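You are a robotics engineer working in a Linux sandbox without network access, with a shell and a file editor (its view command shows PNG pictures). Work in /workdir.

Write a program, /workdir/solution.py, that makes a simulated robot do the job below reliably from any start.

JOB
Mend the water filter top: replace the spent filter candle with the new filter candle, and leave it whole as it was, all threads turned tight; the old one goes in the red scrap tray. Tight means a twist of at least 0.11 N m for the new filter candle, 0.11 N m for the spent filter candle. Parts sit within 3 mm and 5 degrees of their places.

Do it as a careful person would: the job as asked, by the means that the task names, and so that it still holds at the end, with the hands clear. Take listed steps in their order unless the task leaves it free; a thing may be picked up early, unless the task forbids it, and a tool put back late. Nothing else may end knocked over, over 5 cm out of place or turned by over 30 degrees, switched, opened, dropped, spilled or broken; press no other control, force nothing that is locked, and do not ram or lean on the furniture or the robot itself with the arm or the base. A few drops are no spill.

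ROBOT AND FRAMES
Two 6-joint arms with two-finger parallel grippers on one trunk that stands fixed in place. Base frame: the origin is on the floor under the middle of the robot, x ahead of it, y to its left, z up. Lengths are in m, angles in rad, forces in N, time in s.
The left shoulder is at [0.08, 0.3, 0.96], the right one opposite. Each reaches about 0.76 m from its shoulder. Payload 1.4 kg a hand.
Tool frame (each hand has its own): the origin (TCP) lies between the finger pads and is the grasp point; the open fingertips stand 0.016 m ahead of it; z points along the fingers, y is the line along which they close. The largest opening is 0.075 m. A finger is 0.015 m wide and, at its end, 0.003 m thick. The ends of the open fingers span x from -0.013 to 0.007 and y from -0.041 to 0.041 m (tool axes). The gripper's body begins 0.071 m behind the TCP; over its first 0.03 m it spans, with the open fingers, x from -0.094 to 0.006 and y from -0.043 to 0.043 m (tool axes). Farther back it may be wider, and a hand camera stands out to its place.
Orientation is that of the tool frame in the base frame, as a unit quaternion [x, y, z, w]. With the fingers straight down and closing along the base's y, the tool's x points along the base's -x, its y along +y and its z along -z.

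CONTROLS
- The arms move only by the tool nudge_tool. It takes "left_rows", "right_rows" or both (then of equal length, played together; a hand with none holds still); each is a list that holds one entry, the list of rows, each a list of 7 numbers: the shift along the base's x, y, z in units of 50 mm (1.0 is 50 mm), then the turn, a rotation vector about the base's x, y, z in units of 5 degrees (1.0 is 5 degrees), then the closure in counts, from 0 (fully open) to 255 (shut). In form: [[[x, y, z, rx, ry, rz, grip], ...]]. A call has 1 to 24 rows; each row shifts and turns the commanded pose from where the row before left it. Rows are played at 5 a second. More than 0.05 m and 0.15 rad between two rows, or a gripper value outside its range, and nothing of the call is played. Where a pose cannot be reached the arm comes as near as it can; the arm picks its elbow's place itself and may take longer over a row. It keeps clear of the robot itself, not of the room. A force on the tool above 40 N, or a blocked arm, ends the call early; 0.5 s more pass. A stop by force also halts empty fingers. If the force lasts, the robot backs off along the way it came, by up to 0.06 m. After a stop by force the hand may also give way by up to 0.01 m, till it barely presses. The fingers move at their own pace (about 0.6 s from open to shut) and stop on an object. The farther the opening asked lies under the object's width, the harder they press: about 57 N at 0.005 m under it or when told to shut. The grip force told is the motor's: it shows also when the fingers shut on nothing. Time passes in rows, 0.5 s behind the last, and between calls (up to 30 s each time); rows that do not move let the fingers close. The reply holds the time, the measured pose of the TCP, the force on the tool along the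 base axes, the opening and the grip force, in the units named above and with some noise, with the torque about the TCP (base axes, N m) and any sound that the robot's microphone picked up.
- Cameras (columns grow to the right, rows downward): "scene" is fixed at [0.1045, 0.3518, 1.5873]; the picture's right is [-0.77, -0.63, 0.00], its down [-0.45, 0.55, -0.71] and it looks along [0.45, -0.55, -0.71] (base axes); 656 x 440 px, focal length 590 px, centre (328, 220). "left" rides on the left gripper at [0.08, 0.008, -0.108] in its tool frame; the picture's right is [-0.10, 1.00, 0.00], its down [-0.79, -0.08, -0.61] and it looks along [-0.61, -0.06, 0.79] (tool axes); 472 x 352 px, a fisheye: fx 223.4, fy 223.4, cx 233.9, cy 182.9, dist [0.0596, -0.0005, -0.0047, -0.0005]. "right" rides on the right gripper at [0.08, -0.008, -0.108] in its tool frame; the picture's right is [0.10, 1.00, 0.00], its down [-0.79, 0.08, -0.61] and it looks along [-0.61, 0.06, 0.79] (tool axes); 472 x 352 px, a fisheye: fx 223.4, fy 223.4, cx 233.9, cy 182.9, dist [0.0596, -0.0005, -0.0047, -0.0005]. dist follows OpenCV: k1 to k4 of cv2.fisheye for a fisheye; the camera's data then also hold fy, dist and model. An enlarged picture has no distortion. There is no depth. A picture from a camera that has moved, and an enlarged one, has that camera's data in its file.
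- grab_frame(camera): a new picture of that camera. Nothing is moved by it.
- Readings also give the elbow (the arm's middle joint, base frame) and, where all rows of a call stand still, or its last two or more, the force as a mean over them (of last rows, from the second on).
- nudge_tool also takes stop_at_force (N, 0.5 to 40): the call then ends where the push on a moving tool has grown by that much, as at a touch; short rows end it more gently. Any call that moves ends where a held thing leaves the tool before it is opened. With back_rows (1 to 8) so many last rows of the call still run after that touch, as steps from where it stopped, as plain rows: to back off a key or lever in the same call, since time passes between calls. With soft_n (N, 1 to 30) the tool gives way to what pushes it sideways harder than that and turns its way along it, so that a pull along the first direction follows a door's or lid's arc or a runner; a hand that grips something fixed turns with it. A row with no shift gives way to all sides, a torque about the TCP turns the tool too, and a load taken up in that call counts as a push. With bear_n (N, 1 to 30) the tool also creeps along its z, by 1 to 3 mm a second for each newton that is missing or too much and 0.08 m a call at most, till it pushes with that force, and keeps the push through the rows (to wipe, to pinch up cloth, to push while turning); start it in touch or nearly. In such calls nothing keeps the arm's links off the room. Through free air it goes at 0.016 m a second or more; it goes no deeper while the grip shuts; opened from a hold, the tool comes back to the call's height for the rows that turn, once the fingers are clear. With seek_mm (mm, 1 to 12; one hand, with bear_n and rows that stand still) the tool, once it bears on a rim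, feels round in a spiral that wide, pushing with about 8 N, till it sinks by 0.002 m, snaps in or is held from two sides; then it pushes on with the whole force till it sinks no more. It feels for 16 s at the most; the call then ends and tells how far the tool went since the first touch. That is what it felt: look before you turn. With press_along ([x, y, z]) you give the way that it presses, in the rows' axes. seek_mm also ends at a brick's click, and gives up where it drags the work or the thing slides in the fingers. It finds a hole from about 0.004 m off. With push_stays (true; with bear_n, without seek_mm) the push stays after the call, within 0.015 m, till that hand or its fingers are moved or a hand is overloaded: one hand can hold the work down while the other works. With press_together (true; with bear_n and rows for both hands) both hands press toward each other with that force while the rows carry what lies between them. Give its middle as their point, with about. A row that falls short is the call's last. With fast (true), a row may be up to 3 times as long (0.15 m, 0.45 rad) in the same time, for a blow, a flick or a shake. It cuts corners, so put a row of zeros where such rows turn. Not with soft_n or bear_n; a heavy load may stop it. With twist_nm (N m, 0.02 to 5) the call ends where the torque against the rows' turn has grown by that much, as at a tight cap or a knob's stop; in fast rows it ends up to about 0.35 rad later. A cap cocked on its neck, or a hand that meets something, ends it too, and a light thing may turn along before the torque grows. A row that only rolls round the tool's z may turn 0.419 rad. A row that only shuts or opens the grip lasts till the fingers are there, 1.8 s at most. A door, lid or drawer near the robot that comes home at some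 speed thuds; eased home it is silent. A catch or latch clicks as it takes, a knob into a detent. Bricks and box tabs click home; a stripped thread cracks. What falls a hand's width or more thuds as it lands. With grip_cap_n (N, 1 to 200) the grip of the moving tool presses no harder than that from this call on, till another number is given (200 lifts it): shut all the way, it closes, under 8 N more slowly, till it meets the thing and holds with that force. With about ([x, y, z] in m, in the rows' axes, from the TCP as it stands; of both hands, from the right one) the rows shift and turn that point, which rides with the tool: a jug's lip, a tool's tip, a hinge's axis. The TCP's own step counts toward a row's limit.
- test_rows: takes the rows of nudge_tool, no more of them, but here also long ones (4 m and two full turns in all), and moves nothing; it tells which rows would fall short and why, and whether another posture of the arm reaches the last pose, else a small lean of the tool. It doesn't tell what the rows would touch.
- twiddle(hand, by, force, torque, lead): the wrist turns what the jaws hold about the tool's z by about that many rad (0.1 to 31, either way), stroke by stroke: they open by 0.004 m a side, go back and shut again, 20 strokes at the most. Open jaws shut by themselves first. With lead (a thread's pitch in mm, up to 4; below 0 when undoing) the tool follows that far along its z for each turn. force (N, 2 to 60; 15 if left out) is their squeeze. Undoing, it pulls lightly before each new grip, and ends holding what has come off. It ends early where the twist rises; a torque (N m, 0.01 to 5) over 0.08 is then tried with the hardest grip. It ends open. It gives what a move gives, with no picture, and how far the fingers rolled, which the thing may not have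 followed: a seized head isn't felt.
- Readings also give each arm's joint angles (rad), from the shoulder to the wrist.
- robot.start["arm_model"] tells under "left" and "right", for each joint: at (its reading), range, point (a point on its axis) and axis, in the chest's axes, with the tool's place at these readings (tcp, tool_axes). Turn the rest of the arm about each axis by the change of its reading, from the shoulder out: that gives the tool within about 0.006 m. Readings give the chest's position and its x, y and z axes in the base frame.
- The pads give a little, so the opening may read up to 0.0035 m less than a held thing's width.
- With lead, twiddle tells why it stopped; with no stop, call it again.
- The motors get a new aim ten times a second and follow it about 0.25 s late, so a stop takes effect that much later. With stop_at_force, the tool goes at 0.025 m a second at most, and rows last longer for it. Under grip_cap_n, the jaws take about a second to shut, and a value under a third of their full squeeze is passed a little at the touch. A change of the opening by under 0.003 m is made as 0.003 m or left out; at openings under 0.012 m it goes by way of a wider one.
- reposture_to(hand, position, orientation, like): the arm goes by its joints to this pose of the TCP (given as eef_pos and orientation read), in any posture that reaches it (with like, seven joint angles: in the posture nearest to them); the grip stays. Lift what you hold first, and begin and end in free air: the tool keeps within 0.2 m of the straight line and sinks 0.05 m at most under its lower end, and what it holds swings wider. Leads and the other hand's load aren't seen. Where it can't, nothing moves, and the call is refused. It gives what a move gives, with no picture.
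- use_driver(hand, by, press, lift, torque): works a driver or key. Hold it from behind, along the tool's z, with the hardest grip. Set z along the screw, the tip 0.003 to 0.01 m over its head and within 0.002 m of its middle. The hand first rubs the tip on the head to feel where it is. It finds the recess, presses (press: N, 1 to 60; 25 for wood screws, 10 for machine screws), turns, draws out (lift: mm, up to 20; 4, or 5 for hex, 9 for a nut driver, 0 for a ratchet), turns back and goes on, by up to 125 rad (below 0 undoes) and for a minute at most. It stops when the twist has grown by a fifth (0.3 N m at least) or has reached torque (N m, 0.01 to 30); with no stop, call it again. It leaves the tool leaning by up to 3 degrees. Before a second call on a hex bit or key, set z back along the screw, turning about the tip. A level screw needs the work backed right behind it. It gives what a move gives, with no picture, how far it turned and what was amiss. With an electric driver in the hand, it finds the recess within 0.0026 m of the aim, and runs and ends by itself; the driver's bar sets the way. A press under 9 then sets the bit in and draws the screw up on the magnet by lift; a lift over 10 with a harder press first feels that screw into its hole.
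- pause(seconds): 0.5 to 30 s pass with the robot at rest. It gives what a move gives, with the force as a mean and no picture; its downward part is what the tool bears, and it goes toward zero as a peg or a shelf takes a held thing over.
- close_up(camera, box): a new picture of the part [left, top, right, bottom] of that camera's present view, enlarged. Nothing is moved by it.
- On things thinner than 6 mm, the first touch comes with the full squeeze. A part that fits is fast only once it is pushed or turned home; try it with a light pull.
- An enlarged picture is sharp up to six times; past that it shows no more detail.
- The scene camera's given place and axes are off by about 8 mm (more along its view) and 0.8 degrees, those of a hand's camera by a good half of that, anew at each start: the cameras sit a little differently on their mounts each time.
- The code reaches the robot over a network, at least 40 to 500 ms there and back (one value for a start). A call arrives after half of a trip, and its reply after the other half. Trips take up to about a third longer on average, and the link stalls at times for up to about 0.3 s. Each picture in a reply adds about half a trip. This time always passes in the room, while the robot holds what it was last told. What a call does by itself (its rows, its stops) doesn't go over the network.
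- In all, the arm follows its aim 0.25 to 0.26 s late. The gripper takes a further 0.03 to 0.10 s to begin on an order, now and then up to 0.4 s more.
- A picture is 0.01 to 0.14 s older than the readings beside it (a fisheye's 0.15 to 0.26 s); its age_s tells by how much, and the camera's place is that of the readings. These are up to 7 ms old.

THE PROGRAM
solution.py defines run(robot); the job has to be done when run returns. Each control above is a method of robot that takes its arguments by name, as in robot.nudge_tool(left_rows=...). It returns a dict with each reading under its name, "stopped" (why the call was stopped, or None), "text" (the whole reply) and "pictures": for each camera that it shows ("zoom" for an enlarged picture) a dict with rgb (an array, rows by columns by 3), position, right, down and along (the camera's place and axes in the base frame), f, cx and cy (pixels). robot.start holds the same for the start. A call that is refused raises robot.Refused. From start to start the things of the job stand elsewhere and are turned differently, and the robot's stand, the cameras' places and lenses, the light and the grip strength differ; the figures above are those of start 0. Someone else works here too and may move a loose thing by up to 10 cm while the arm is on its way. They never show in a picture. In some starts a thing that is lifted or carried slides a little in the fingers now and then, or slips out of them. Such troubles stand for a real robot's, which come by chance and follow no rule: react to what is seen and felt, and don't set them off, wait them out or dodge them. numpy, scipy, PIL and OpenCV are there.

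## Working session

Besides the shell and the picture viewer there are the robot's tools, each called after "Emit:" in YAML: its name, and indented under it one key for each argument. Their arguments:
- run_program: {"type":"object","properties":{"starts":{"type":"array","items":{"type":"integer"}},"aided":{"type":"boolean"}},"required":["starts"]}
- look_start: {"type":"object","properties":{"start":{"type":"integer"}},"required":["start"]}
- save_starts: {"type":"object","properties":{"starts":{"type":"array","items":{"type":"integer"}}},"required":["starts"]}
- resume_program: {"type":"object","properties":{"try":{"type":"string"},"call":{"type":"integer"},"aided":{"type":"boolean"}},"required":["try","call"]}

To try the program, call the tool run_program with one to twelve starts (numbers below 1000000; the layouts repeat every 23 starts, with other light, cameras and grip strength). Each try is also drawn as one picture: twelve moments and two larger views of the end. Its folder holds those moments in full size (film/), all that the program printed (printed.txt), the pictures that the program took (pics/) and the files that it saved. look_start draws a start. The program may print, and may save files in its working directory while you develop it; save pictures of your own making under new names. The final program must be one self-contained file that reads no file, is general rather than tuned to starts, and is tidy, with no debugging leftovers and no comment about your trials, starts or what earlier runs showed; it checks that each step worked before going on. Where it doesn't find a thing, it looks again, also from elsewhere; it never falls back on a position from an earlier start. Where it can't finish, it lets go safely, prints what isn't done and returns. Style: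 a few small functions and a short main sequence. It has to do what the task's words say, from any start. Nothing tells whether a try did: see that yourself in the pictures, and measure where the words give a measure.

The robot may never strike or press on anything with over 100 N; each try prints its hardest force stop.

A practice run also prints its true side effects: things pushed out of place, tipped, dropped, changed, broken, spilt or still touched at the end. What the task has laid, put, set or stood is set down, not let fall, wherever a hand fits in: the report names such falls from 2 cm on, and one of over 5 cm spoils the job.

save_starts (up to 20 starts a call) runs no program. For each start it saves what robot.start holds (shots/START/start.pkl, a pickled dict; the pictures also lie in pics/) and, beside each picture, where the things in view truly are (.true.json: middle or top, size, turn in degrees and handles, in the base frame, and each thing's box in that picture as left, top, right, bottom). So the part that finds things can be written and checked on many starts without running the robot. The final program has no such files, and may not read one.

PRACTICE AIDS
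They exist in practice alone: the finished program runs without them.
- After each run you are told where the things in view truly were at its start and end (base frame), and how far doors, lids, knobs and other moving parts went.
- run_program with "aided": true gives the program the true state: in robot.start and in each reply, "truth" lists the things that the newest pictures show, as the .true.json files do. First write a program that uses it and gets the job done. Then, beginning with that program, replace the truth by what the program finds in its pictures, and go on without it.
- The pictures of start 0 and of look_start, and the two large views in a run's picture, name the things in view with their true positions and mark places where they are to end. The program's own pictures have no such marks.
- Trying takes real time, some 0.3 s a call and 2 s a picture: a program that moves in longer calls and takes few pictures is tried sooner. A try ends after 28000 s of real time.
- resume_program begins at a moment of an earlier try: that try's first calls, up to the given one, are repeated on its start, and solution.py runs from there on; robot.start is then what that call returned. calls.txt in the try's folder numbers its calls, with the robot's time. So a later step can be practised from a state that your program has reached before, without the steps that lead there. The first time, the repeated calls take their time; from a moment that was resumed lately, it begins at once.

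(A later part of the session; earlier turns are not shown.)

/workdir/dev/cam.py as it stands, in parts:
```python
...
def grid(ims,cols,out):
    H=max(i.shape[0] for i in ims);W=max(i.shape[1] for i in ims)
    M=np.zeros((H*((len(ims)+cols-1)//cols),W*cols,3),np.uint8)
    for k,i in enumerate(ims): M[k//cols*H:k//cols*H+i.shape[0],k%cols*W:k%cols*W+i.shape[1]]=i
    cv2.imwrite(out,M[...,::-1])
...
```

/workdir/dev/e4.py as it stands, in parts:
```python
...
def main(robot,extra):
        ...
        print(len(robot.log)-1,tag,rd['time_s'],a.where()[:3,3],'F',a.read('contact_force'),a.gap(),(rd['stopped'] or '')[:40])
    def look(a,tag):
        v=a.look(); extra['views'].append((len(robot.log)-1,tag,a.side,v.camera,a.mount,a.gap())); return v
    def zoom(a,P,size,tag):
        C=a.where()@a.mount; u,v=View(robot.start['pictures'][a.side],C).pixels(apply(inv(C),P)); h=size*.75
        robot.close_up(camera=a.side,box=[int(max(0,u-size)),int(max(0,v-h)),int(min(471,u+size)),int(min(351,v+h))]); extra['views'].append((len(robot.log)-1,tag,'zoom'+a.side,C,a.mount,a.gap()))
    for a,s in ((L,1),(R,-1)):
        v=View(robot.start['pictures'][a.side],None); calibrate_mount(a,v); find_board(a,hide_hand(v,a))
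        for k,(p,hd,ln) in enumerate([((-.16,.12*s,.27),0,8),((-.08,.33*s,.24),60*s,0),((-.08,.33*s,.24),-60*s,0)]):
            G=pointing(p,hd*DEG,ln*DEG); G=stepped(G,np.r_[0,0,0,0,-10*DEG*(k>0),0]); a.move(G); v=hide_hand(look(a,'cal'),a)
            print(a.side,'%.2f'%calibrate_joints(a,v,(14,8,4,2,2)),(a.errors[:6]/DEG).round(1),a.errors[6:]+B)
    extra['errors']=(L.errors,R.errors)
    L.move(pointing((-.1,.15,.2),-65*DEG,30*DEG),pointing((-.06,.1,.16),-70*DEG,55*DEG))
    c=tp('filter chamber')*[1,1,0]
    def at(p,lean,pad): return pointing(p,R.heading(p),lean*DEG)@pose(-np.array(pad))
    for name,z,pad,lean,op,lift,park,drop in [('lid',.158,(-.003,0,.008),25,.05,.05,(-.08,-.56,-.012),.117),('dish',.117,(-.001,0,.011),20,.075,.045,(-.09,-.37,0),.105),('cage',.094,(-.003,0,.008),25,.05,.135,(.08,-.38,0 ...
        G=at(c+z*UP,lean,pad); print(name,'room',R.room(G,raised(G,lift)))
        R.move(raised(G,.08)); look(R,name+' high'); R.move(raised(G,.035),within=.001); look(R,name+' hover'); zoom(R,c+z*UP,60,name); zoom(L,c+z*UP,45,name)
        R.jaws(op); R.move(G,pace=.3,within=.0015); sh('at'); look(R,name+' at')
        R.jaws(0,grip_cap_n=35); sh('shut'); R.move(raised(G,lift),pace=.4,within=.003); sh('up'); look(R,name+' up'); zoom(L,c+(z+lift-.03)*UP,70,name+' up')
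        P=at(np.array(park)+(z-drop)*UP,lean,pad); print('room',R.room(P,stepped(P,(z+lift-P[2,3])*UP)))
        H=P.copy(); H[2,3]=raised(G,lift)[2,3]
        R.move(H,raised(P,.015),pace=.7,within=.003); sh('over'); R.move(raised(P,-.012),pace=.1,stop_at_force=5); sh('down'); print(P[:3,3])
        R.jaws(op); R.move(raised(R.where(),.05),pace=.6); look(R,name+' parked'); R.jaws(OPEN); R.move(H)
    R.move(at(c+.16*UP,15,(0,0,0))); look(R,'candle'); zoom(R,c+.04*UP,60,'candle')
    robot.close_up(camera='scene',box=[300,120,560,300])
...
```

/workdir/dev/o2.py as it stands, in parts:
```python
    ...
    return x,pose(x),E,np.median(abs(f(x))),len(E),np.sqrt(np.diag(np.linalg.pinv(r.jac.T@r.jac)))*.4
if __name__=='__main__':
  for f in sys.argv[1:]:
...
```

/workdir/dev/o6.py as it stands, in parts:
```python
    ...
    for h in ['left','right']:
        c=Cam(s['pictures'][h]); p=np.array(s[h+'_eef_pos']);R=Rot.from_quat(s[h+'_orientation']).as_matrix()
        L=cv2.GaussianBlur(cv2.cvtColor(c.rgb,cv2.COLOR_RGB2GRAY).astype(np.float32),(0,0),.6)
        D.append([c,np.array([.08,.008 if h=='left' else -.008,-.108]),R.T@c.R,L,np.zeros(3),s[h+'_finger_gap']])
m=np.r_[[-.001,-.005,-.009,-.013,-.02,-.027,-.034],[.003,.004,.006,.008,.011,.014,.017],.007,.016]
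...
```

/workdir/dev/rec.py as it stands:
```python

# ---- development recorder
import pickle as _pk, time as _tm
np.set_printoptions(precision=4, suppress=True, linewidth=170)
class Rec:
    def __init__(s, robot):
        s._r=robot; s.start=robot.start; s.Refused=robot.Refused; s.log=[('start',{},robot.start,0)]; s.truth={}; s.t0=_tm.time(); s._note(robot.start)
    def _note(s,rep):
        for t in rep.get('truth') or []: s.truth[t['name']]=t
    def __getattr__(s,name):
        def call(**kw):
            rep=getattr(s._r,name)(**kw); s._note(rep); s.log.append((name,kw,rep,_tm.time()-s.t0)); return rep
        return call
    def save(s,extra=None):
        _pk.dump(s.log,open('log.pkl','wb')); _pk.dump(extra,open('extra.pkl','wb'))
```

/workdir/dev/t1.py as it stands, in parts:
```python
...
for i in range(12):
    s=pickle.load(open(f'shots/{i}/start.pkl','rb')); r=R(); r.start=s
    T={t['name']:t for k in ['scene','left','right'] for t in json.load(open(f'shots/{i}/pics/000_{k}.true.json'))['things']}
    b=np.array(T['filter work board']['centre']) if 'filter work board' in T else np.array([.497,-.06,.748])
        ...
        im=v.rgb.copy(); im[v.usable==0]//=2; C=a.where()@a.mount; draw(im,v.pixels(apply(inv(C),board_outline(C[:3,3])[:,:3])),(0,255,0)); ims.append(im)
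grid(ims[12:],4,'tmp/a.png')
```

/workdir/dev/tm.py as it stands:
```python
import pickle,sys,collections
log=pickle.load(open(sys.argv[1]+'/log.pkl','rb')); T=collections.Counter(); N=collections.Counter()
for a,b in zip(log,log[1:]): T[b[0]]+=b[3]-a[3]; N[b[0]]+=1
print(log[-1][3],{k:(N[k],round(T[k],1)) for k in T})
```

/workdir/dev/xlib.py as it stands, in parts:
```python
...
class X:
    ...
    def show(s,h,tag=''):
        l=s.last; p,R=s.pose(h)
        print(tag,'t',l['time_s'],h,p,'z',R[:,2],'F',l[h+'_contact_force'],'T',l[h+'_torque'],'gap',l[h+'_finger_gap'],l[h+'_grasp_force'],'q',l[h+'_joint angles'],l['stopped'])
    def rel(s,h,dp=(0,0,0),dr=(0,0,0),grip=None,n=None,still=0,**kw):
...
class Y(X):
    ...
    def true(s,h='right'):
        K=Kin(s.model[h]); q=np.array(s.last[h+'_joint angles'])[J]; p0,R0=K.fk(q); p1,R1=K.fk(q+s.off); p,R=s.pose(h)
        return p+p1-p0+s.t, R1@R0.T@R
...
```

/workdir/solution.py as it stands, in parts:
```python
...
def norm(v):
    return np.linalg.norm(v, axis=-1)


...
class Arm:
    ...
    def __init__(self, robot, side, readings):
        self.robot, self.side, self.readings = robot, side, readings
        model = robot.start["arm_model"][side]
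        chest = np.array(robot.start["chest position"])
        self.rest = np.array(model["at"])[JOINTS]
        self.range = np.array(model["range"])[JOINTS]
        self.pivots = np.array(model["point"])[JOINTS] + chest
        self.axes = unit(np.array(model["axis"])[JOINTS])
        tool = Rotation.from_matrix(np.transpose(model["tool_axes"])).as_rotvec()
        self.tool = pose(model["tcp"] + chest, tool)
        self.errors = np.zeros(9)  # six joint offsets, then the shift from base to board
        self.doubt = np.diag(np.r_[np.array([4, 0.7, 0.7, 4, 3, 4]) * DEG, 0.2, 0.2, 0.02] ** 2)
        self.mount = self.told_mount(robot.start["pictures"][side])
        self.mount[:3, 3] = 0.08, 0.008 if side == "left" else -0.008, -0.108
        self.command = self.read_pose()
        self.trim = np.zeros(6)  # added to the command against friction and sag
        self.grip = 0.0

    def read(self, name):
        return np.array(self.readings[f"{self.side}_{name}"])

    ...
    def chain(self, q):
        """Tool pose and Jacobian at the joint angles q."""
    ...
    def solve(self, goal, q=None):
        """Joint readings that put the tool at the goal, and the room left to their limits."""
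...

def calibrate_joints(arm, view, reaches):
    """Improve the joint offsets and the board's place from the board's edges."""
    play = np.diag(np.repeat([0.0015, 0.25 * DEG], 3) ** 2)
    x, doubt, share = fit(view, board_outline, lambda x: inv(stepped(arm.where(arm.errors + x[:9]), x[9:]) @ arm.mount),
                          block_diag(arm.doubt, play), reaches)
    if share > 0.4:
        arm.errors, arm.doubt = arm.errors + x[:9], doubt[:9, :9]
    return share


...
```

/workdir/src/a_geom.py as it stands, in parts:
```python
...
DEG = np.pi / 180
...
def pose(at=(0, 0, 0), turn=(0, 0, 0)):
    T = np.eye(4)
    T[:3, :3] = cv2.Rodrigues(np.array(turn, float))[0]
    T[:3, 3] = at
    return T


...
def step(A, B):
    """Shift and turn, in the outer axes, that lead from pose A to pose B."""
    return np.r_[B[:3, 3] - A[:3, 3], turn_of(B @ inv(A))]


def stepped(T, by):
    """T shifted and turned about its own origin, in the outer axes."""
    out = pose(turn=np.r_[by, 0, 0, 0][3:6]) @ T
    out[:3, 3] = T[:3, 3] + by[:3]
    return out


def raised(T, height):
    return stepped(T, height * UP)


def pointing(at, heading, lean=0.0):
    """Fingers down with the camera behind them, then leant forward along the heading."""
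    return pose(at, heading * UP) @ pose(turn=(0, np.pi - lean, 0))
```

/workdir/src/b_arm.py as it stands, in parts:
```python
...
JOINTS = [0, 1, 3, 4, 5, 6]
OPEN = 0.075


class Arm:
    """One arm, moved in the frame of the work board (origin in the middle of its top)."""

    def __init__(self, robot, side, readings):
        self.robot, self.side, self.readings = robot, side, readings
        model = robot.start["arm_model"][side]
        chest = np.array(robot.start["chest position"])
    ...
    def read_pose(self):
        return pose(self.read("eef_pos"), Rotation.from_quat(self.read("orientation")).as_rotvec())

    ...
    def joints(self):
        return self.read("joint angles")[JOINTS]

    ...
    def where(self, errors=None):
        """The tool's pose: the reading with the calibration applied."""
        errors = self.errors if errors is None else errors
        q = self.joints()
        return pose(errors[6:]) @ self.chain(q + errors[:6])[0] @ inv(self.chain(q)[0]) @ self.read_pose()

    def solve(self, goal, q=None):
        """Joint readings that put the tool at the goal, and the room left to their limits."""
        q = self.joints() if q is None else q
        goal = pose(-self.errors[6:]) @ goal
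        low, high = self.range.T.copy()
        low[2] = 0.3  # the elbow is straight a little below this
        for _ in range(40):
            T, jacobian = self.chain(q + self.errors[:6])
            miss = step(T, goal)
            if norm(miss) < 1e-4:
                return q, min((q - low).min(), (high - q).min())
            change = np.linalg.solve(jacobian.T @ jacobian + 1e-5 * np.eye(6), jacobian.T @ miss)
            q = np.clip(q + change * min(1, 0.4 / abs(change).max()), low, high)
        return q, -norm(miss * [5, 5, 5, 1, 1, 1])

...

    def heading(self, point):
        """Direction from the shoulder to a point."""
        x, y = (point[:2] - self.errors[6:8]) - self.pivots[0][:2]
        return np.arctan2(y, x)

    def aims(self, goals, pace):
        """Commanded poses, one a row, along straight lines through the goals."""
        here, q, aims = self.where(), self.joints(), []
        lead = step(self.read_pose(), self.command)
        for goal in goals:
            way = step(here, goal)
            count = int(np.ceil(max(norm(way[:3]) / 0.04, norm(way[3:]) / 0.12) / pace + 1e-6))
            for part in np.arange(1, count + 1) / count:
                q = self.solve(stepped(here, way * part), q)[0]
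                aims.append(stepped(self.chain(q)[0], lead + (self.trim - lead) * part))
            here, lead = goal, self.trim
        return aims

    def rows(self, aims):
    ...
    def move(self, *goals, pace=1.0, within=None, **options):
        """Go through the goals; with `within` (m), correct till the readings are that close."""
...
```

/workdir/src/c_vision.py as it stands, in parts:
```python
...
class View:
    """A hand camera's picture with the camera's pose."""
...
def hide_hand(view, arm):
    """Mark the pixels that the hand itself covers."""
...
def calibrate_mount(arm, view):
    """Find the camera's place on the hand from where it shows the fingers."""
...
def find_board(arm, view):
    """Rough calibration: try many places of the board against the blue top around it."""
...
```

```bash
cd /workdir; cat > dev/mock0.py <<'EOF'
import sys,pickle,json,copy
src=open('solution.py').read(); G={'__name__':'sol'}; exec(compile(src,'solution.py','exec'),G)
import numpy as np
from scipy.spatial.transform import Rotation
class Refused(Exception): pass
class Mock:
    Refused=Refused
    def __init__(s,i):
        s.start=pickle.load(open(f'shots/{i}/start.pkl','rb')); s.st={k:v for k,v in s.start.items() if k not in('pictures','arm_model')}
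        s.start['truth']=[t for k in ['scene','left','right'] for t in json.load(open(f'shots/{i}/pics/000_{k}.true.json'))['things']]
        s.a={h:G['Arm'](s,h,s.st) for h in('left','right')}
    def nudge_tool(s,**kw):
        for h,a in s.a.items():
            if h+'_rows' not in kw: continue
            rows=kw[h+'_rows'][0]; assert 1<=len(rows)<=24
            for k,r in enumerate(rows):
                d=np.array(r[:6])*np.repeat([.05,np.radians(5)],3)
                if np.linalg.norm(d[:3])>.05 or np.linalg.norm(d[3:])>.15: print(np.round(rows,2)); raise Refused(f'row {k+1}')
                a.command=G['stepped'](a.command,d); q,room=a.solve(a.command)
                if room<-1e-3: print('short',h,room)
                T=a.chain(q)[0]; s.st[h+'_joint angles']=list(np.insert(q,2,0)); s.st[h+'_eef_pos']=list(T[:3,3]); s.st[h+'_orientation']=list(Rotation.from_matrix(T[:3,:3]).as_quat())
                s.st[h+'_finger_gap']=.075*(1-r[6]/255); s.st['time_s']+=.2
        s.st['time_s']+=.6
        return dict(s.st,pictures={})
    def grab_frame(s,camera): return {'pictures':{camera:s.start['pictures'][camera]},'stopped':None}
    def close_up(s,camera,box): return {'pictures':{},'stopped':None}
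    def twiddle(s,**kw): return dict(s.st,pictures={},text='')
    def pause(s,**kw): return dict(s.st,pictures={},text='')
if 'nocal' in sys.argv:
    cj=G['calibrate_joints']; G['calibrate_joints']=lambda a,v,r:0
import os; m=Mock(int(sys.argv[1])); os.chdir('tmp'); G['run'](m)
EOF
python3 dev/mock0.py 0 nocal 2>&1 | tail -20
```

```text
                                                          ~~~~~~~~^^^
  File "solution.py", line 422, in run
    try: main(robot,extra)
         ~~~~^^^^^^^^^^^^^
  File "solution.py", line 438, in main
    G=pointing(p,hd*DEG,ln*DEG); G=stepped(G,np.r_[0,0,0,0,-10*DEG*(k>0),0]); a.move(G); v=hide_hand(look(a,'cal'),a)
                                                                              ~~~~~~^^^
  File "solution.py", line 195, in move
    stopped = self.play(self.aims(goals, pace), **options)
  File "solution.py", line 180, in play
    stopped = self.call("nudge_tool", **{f"{self.side}_rows": [self.rows(batch)]}, **options)["stopped"]
              ~~~~~~~~~^^^^^^^^^^^^^^^^^^^^^^^^^^^^^^^^^^^^^^^^^^^^^^^^^^^^^^^^^^^^^^^^^^^^^^
  File "solution.py", line 172, in call
    reply = getattr(self.robot, control)(**arguments)
  File "solution.py", line 416, in call
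    rep=getattr(s._r,name)(**kw); s._note(rep); s.log.append((name,kw,rep,_tm.time()-s.t0)); return rep
  File "/workdir/dev/mock0.py", line 18, in nudge_tool
    if np.linalg.norm(d[:3])>.05 or np.linalg.norm(d[3:])>.15: print(np.round(rows,2)); raise Refused(f'row {k+1}')
                                                                                        ^^^^^^^^^^^^^^^^^^^^^^^^^^^
Refused: row 7
```

```bash
cd /workdir; cat > tmp/d.py <<'EOF'
import sys,pickle
exec(''.join(open(f).read() for f in ['src/a_geom.py','src/b_arm.py','src/c_vision.py']))
np.set_printoptions(precision=3,suppress=True,linewidth=170)
class R: pass
s=pickle.load(open('shots/0/start.pkl','rb')); r=R(); r.start=s
a=Arm(r,'left',dict(s)); v=View(s['pictures']['left'],None); calibrate_mount(a,v); find_board(a,hide_hand(v,a)); print(a.errors)
here=a.where(); goal=pointing((-.16,.12,.27),0,8*DEG); way=step(here,goal); print(way); q=a.joints()
for p in np.arange(1,8)/7:
    q,room=a.solve(stepped(here,way*p),q); print(q,room)
print(a.range)
EOF
python3 tmp/d.py
```

```text
[ 0.     0.     0.    -0.041 -0.016 -0.042 -0.557  0.111 -0.738]
[ 0.082 -0.29  -0.011  0.003 -0.097  0.055]
[0.142 0.115 1.547 1.463 1.587 0.137] 0.07275032031749507
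[0.265 0.18  1.477 1.456 1.599 0.268] 0.07984381141713892
[0.374 0.264 1.378 1.46  1.613 0.384] 0.07557495145746818
[0.469 0.369 1.243 1.481 1.627 0.486] 0.054816036618190234
[0.551 0.498 1.062 1.526 1.643 0.575] 0.009400546853776781
[0.622 0.671 0.785 1.536 1.659 0.653] -0.13862612447748543
[0.683 0.793 0.7   1.536 1.675 0.721] -0.5969417450884776
[[-2.583  3.019]
 [-1.536  2.059]
 [ 0.035  3.054]
 [-1.536  1.536]
 [ 0.035  3.107]
 [-2.059  2.059]]
```

```bash
cd /workdir; python3 - <<'EOF'
s=open('src/b_arm.py').read()
a=s.index('    def solve('); b=s.index('    def heading(')
s=s[:a]+'''    def solve(self, goal, q):
        """Joint readings that bring the tool nearest to the goal, and the room left to their limits."""
        goal = pose(-self.errors[6:]) @ goal
        weights = np.repeat([10.0, 1.0], 3)
        low, high = self.range.T.copy()
        low[2] = 0.3  # the elbow is straight a little below this
        for _ in range(30):
            T, jacobian = self.chain(q + self.errors[:6])
            miss, jacobian = weights * step(T, goal), weights[:, None] * jacobian
            if norm(miss) < 2e-4:
                return q, min((q - low).min(), (high - q).min())
            for _ in range(2):
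                change = np.linalg.solve(jacobian.T @ jacobian + 1e-3 * np.eye(6), jacobian.T @ miss)
                jacobian = jacobian * ~((q <= low) & (change < 0) | (q >= high) & (change > 0))
            q = np.clip(q + change * min(1, 0.4 / (abs(change).max() + 1e-9)), low, high)
        return q, -norm(miss)

    def room(self, *goals):
        """The least room to the joint limits over these poses; below zero if one is out of reach."""
        return min(self.solve(goal, self.rest)[1] for goal in goals)

    def eased(self, goal):
        """The goal, leant outward as far as it takes to reach it with room to spare."""
        heading = self.heading(goal[:3, 3])
        for lean in np.arange(0, 60, 3) * DEG:
            leant = stepped(goal, np.r_[0, 0, 0, lean * np.sin(heading), -lean * np.cos(heading), 0])
            if self.room(leant) > 0.08:
                return leant
        return goal

'''+s[b:]
s=s.replace('''        here, q, aims = self.where(), self.joints(), []
        lead = step(self.read_pose(), self.command)
        for goal in goals:
            way = step(here, goal)
            count = int(np.ceil(max(norm(way[:3]) / 0.04, norm(way[3:]) / 0.12) / pace + 1e-6))
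            for part in np.arange(1, count + 1) / count:
                q = self.solve(stepped(here, way * part), q)[0]
                aims.append(stepped(self.chain(q)[0], lead + (self.trim - lead) * part))
            here, lead = goal, self.trim
        return aims
''','''        here, q, aims = self.where(), self.joints(), [self.command]
        lead = step(self.read_pose(), self.command)
        for goal in goals:
            way = step(here, goal)
            for part in parts_of(way, 0.8 * pace):
                q = self.solve(stepped(here, way * part), q)[0]
                last = aims[-1]
                row = step(last, stepped(self.chain(q)[0], lead + (self.trim - lead) * part))
                aims += [stepped(last, row * share) for share in parts_of(row, 0.98)]
            here, lead = goal, self.trim
        return aims[1:]
''')
s=s.replace('''OPEN = 0.075

''','''OPEN = 0.075


def parts_of(way, pace):
    """Fractions that cut a way into rows of at most `pace` times the longest row."""
    count = int(max(norm(way[:3]) / 0.05, norm(way[3:]) / 0.15) / pace) + 1
    return np.arange(1, count + 1) / count

''')
open('src/b_arm.py','w').write(s)
s=open('dev/e4.py').read()
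s=s.replace("G=stepped(G,np.r_[0,0,0,0,-10*DEG*(k>0),0]); a.move(G)","G=a.eased(G); a.move(G)")
s=s.replace("R.move(raised(G,.08))","R.move(R.eased(raised(G,.08)))").replace("(-.003,0,.008),25,.05,.135","(-.003,0,.008),25,.05,.13")
s=s.replace("[((-.16,.12*s,.27),0,8)","[((-.17,.15*s,.26),0,8)")
open('dev/e4.py','w').write(s)
EOF
cat src/a_geom.py src/b_arm.py src/c_vision.py dev/rec.py dev/e4.py > solution.py;  python3 dev/mock0.py 0 nocal 2>&1 | tail -40
```

```text
Traceback (most recent call last):
  File "/workdir/dev/mock0.py", line 31, in <module>
    import os; m=Mock(int(sys.argv[1])); os.chdir('tmp'); G['run'](m)
                                                          ~~~~~~~~^^^
  File "solution.py", line 440, in run
    try: main(robot,extra)
         ~~~~^^^^^^^^^^^^^
  File "solution.py", line 456, in main
    G=pointing(p,hd*DEG,ln*DEG); G=a.eased(G); a.move(G); v=hide_hand(look(a,'cal'),a)
                                               ~~~~~~^^^
  File "solution.py", line 213, in move
    stopped = self.play(self.aims(goals, pace), **options)
  File "solution.py", line 198, in play
    stopped = self.call("nudge_tool", **{f"{self.side}_rows": [self.rows(batch)]}, **options)["stopped"]
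              ~~~~~~~~~^^^^^^^^^^^^^^^^^^^^^^^^^^^^^^^^^^^^^^^^^^^^^^^^^^^^^^^^^^^^^^^^^^^^^^
  File "solution.py", line 190, in call
    reply = getattr(self.robot, control)(**arguments)
  File "solution.py", line 434, in call
    rep=getattr(s._r,name)(**kw); s._note(rep); s.log.append((name,kw,rep,_tm.time()-s.t0)); return rep
  File "/workdir/dev/mock0.py", line 19, in nudge_tool
    a.command=G['stepped'](a.command,d); q,room=a.solve(a.command)
                                                ~~~~~~~^^^^^^^^^^^
TypeError: Arm.solve() missing 1 required positional argument: 'q'
```

```bash
cd /workdir; sed -i 's/a.solve(a.command)/a.solve(a.command,a.joints())/' dev/mock0.py; time python3 dev/mock0.py 0 nocal 2>&1 | tail -40 | cut -c1-150
```

```text
left 0.00 [ 0.   0.   0.  -2.3 -0.9 -2.4] [-0.0097  0.0011  0.0089]
left 0.00 [ 0.   0.   0.  -2.3 -0.9 -2.4] [-0.0097  0.0011  0.0089]
left 0.00 [ 0.   0.   0.  -2.3 -0.9 -2.4] [-0.0097  0.0011  0.0089]
right 0.00 [ 0.   0.   0.  -2.5 -0.1  2. ] [ 0.0061 -0.0255  0.0008]
right 0.00 [ 0.   0.   0.  -2.5 -0.1  2. ] [ 0.0061 -0.0255  0.0008]
right 0.00 [ 0.   0.   0.  -2.5 -0.1  2. ] [ 0.0061 -0.0255  0.0008]
lid room 0.5446929844133436
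21 at 24.19999999999997 [-0.0061 -0.2002  0.164 ] F [-1.   0.3 -0.2] 0.05 
23 shut 24.99999999999997 [-0.0061 -0.2002  0.164 ] F [-1.   0.3 -0.2] 0.0 
24 up 26.39999999999997 [-0.0061 -0.2002  0.214 ] F [-1.   0.3 -0.2] 0.0 
room 0.3944136492216992
27 over 30.999999999999957 [-0.0846 -0.556   0.05  ] F [-1.   0.3 -0.2] 0.0 
28 down 32.99999999999996 [-0.0847 -0.556   0.023 ] F [-1.   0.3 -0.2] 0.0 
[-0.0846 -0.556   0.035 ]
dish room 0.5442629941879908
41 at 42.80000000000004 [-0.0047 -0.2002  0.127 ] F [-1.   0.3 -0.2] 0.075 
43 shut 43.600000000000044 [-0.0047 -0.2002  0.127 ] F [-1.   0.3 -0.2] 0.0 
44 up 44.800000000000054 [-0.0047 -0.2002  0.172 ] F [-1.   0.3 -0.2] 0.0 
room 0.7188748524665974
47 over 47.80000000000009 [-0.0944 -0.3683  0.037 ] F [-1.   0.3 -0.2] 0.0 
48 down 49.80000000000011 [-0.0944 -0.3683  0.01  ] F [-1.   0.3 -0.2] 0.0 
[-0.0944 -0.3683  0.022 ]
cage room 0.4772259557625844
61 at 58.400000000000176 [-0.0061 -0.2002  0.1   ] F [-1.   0.3 -0.2] 0.05 
63 shut 59.20000000000018 [-0.0061 -0.2002  0.1   ] F [-1.   0.3 -0.2] 0.0 
64 up 61.60000000000021 [-0.0061 -0.2002  0.23  ] F [-1.   0.3 -0.2] 0.0 
room -0.14725070515459354
67 over 64.60000000000024 [ 0.0741 -0.3783  0.105 ] F [-1.   0.3 -0.2] 0.0 
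68 down 66.60000000000025 [ 0.0741 -0.3783  0.078 ] F [-1.   0.3 -0.2] 0.0 
[ 0.0741 -0.3783  0.09  ]
chamber lid [ 0.    -0.2    0.142] [0.186, 0.186, 0.05] -90.0 0
filter chamber [ 0.    -0.2    0.061] [0.17, 0.17, 0.122] -90.0 0
filter work board [0.    0.    0.001] [0.88, 0.34, 0.026] -90.0 0
real	0m4.396s
user	0m4.373s
sys	0m0.173s
```

```bash
cd /workdir; sed -i 's/(.08,-.38,0)/(-.13,-.125,0)/' dev/e4.py; cat src/a_geom.py src/b_arm.py src/c_vision.py dev/rec.py dev/e4.py > solution.py; python3 dev/mock0.py 0 nocal 2>&1 | grep -E "room|short"
```

```text
lid room 0.5446929844133436
room 0.3944136492216992
dish room 0.5442629941879908
room 0.7188748524665974
cage room 0.4772259557625844
room 0.6642789459736965
```

Emit:
run_program:
  starts: [0]
  aided: true

```text
start 0: the program ran to its end; ended at 112 s after 112 calls; force stops 0; side effects: none; picture: runs/007_start0/film.png
truly, at the start (base frame, m): chamber lid middle [0.547, -0.31, 0.889], turned -90.0 degrees; new filter candle middle [0.505, 0.145, 0.774], turned 13.0 degrees; red scrap tray top [0.532, -0.123, 0.751], turned 66.0 degrees; filter chamber middle [0.547, -0.31, 0.808], turned -90.0 degrees; scrap tray middle [0.532, -0.123, 0.762], turned -24.0 degrees; filter work board middle [0.547, -0.11, 0.748], turned -90.0 degrees
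truly, at the end (base frame, m): candle cage middle [0.421, -0.235, 0.794], turned -82.0 degrees; strainer dish middle [0.45, -0.478, 0.757], turned -116.0 degrees; carbon cartridge middle [0.451, -0.478, 0.766], turned -116.0 degrees; chamber lid middle [0.461, -0.671, 0.76], turned -131.0 degrees; new filter candle middle [0.505, 0.145, 0.774], turned 13.0 degrees; spent filter candle middle [0.547, -0.31, 0.795], turned -90.0 degrees; red scrap tray top [0.532, -0.123, 0.751], turned 66.0 degrees; filter chamber middle [0.547, -0.31, 0.808], turned -90.0 degrees; scrap tray middle [0.532, -0.123, 0.762], turned -24.0 degrees; filter work board middle [0.547, -0.11, 0.748], turned -90.0 degrees; leaflet middle [0.83, -0.104, 0.868], turned -90.0 degrees
left 0.80 [-0.2  0.1  0.  -1.9 -0.1 -2.5] [-0.0134  0.0038  0.0035]
left 1.00 [ 1.  -0.7 -0.1 -0.8  0.  -1.4] [-0.0042  0.0046 -0.0014]
left 0.99 [ 0.9 -0.8 -0.1 -0.9 -0.4 -1.4] [-0.0036  0.0057 -0.0025]
right 0.94 [-0.6 -0.1 -0.  -3.6  1.2  2.4] [-0.0203 -0.0035  0.0031]
right 0.81 [ 1.9 -0.6 -0.2 -2.4  1.7  4.4] [-0.0144 -0.0117  0.0006]
right 0.80 [ 1.8 -0.7 -0.2 -2.2  1.3  4.9] [-0.0125 -0.0137  0.0002]
lid room 0.49236335061478265
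29 at 36.5 [-0.006  -0.1994  0.1677] F [-2.1 -0.2  3.5] 0.0499 
31 shut 38.4 [-0.005  -0.199   0.1674] F [-3.5 -1.   3.1] 0.0253 
35 up 42.1 [-0.0052 -0.1992  0.2117] F [ 1.9  1.1 -1.4] 0.0253 
room -0.003867504350654418
40 over 48.6 [-0.0832 -0.5571  0.0504] F [-0.2  0.1 -2. ] 0.0253 
41 down 50.8 [-0.0792 -0.5612  0.0425] F [-0.7  1.6  1.3] 0.0253 stopped in row 7 (right hand): the force
[-0.0846 -0.5561  0.035 ]
dish room 0.4833901129122131
62 at 67.4 [-0.0029 -0.2     0.1294] F [ 1.4 -0.2  3.1] 0.0749 
64 shut 69.1 [-0.0029 -0.1992  0.1294] F [-1.1 -0.3  3.3] 0.0528 
69 up 73.7 [-0.0049 -0.2006  0.1648] F [ 6.4  0.1 -0.6] 0.0528 
room 0.6812872445649727
73 over 77.6 [-0.094  -0.3683  0.0371] F [-0.6  0.2 -0.3] 0.0525 
74 down 79.5 [-0.0921 -0.3704  0.0277] F [-0.4  0.5  0.6] 0.0525 stopped in row 6 (right hand): the force
[-0.0944 -0.3682  0.022 ]
cage room 0.41989715424300345
93 at 94.3 [-0.0043 -0.2004  0.1087] F [-1.2  0.4  7. ] 0.0512 
95 shut 96.3 [-0.0032 -0.1988  0.1088] F [-1.  -0.5  4.7] 0.0208 
98 up 100.3 [-0.0067 -0.2001  0.2299] F [-3.3  0.7 -3.1] 0.0208 
room 0.6592015914413188
102 over 104.0 [-0.137  -0.1283  0.1053] F [-0.4  0.   0. ] 0.0208 
103 down 105.8 [-0.1317 -0.1262  0.0979] F [ 0.  -0.4  1.1] 0.0205 stopped in row 6 (right hand): the force
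[-0.136  -0.1263  0.09  ]
chamber lid [-0.086 -0.561  0.013] [0.186, 0.186, 0.05] -131.0 0
filter chamber [ 0.    -0.2    0.061] [0.17, 0.17, 0.122] -90.0 0
filter work board [0.    0.    0.001] [0.88, 0.34, 0.026] -90.0 0
strainer dish [-0.097 -0.368  0.01 ] [0.175, 0.175, 0.02] -116.0 0
carbon cartridge [-0.096 -0.368  0.019] [0.044, 0.044, 0.032] -116.0 0
candle cage [-0.126 -0.125  0.047] [0.067, 0.067, 0.094] -82.0 0
spent filter candle [ 0.    -0.2    0.048] [0.057, 0.057, 0.069] -90.0 0
```

```bash
cd /workdir; d=$(ls -d runs/* | tail -1); head -12 $d/printed.txt; python3 dev/tm.py $d
```

```text
left 0.80 [-0.2  0.1  0.  -1.9 -0.1 -2.5] [-0.0134  0.0038  0.0035]
left 1.00 [ 1.  -0.7 -0.1 -0.8  0.  -1.4] [-0.0042  0.0046 -0.0014]
left 0.99 [ 0.9 -0.8 -0.1 -0.9 -0.4 -1.4] [-0.0036  0.0057 -0.0025]
right 0.94 [-0.6 -0.1 -0.  -3.6  1.2  2.4] [-0.0203 -0.0035  0.0031]
right 0.81 [ 1.9 -0.6 -0.2 -2.4  1.7  4.4] [-0.0144 -0.0117  0.0006]
right 0.80 [ 1.8 -0.7 -0.2 -2.2  1.3  4.9] [-0.0125 -0.0137  0.0002]
lid room 0.49236335061478265
29 at 36.5 [-0.006  -0.1994  0.1677] F [-2.1 -0.2  3.5] 0.0499 
31 shut 38.4 [-0.005  -0.199   0.1674] F [-3.5 -1.   3.1] 0.0253 
35 up 42.1 [-0.0052 -0.1992  0.2117] F [ 1.9  1.1 -1.4] 0.0253 
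room -0.003867504350654418
40 over 48.6 [-0.0832 -0.5571  0.0504] F [-0.2  0.1 -2. ] 0.0253 
306.2035791873932 {'nudge_tool': (79, 257.4), 'grab_frame': (22, 35.4), 'close_up': (11, 13.4)}
```

```bash
cd /workdir; cat > dev/sv.py <<'EOF'
import sys,pickle,cv2,numpy as np
sys.path.insert(0,'dev'); from cam import grid
d=sys.argv[1]; cols=int(sys.argv[2]); sel=sys.argv[3:]
log=pickle.load(open(d+'/log.pkl','rb')); ex=pickle.load(open(d+'/extra.pkl','rb')); tags={v[0]:v[1]+' '+v[2] for v in ex['views']}
ims=[]
for i,(n,kw,rep,t) in enumerate(log):
    for k,p in rep.get('pictures',{}).items():
        tag=f'{i} {tags.get(i,k)}'
        if i and any(s==str(i) or (not s.isdigit() and s in tag) for s in sel):
            im=np.array(p['rgb']); im=cv2.resize(im,(472,int(im.shape[0]*472/im.shape[1])),interpolation=cv2.INTER_AREA); cv2.putText(im,tag,(3,14),0,.5,(255,255,0)); ims.append(im)
grid(ims,cols,'tmp/a.png')
EOF
python3 dev/sv.py runs/007_start0 4 zoom
```

```text
(no output)
```

View /workdir/tmp/a.png

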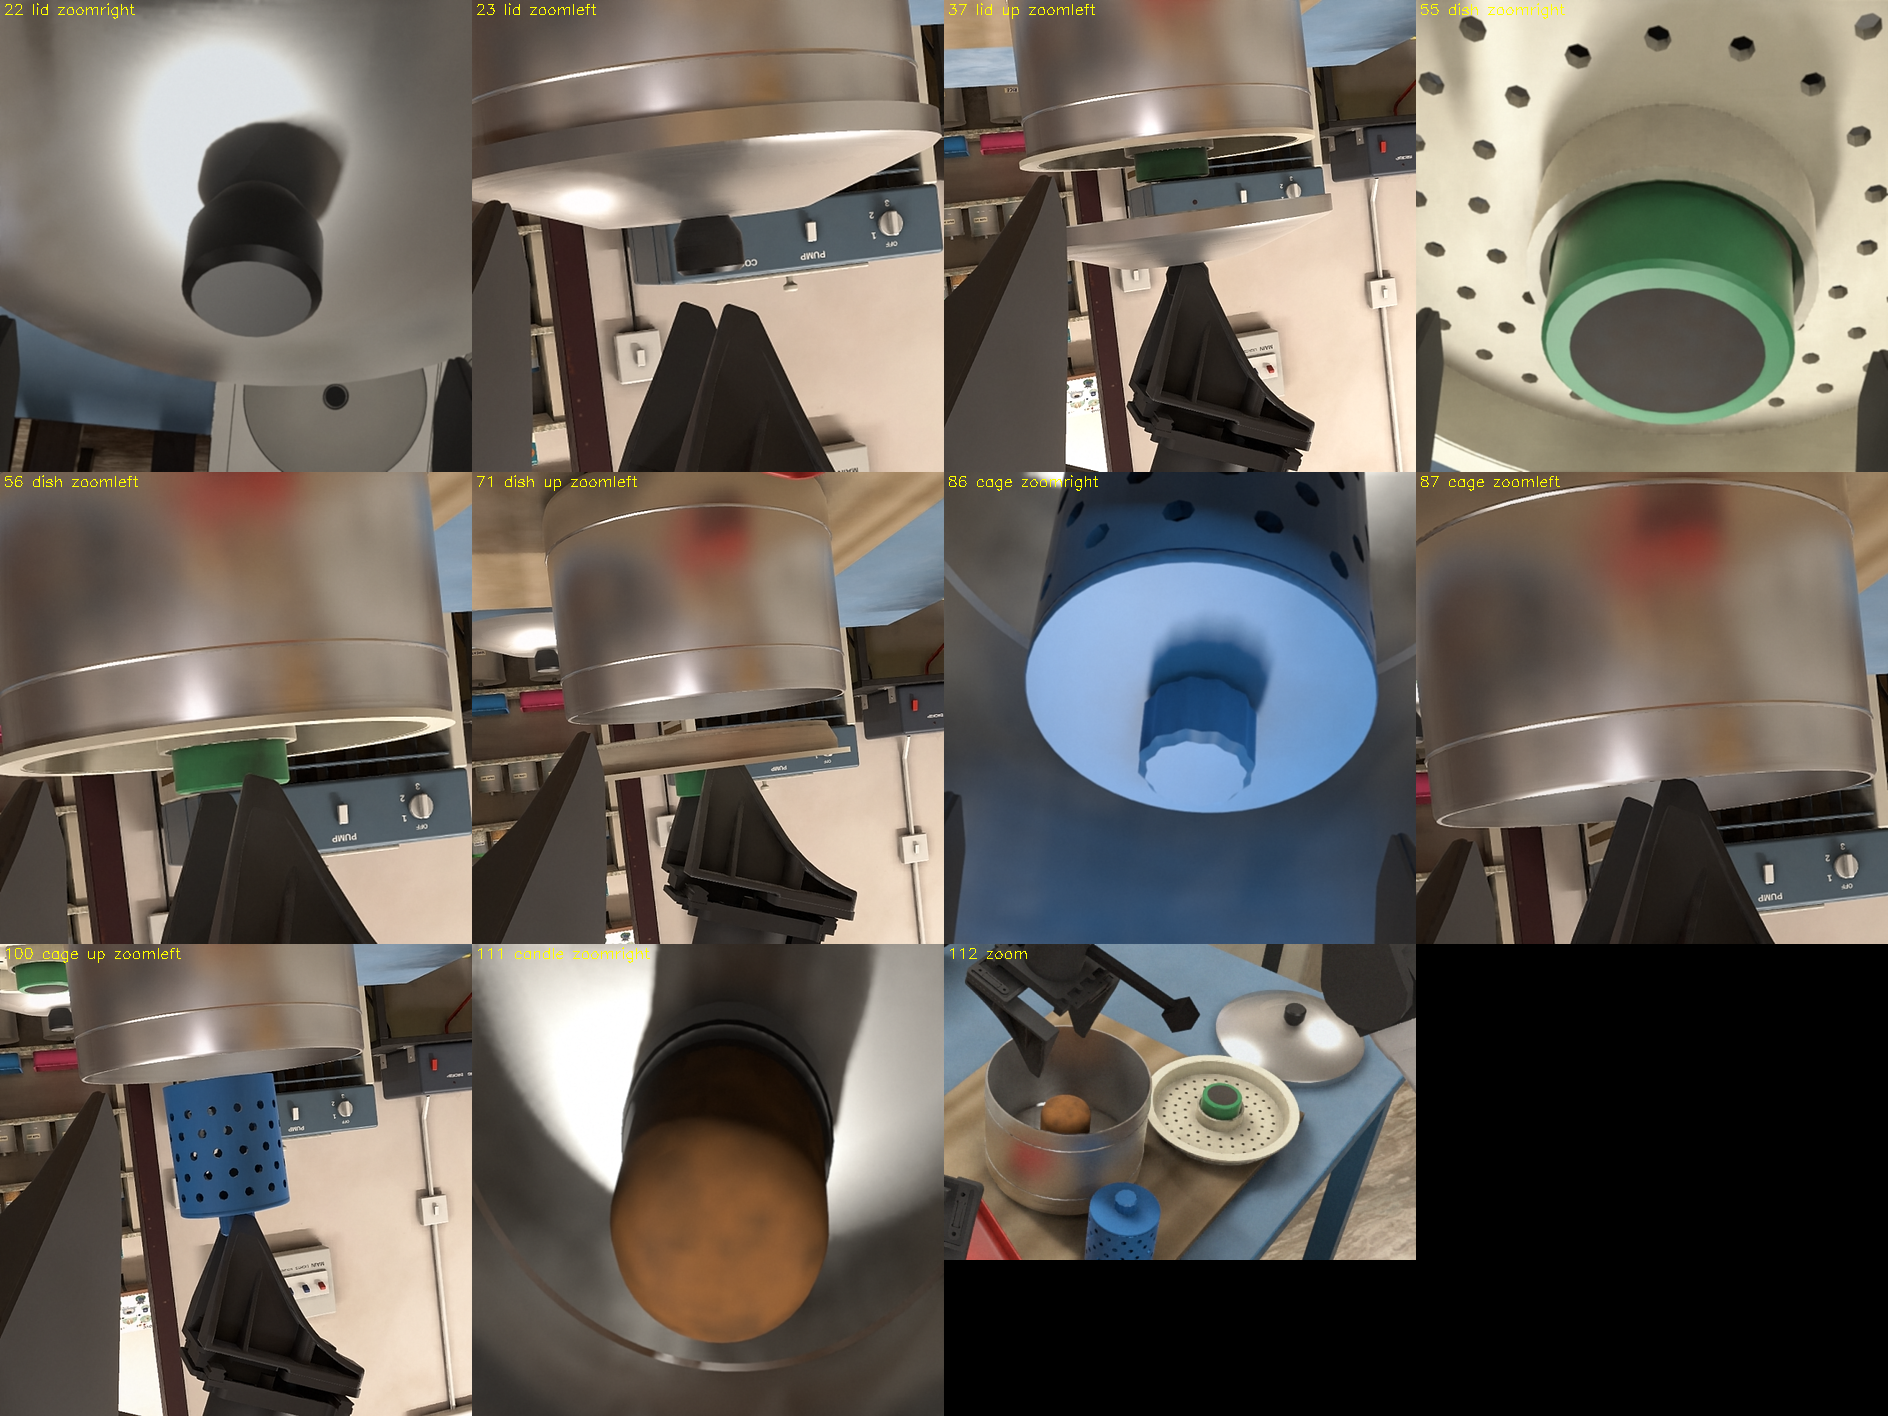

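```bash
cd /workdir; python3 dev/sv.py runs/007_start0 4 "high right" "hover right" "up right" "parked right" ; cp tmp/a.png tmp/b.png
```

```text
(no output)
```

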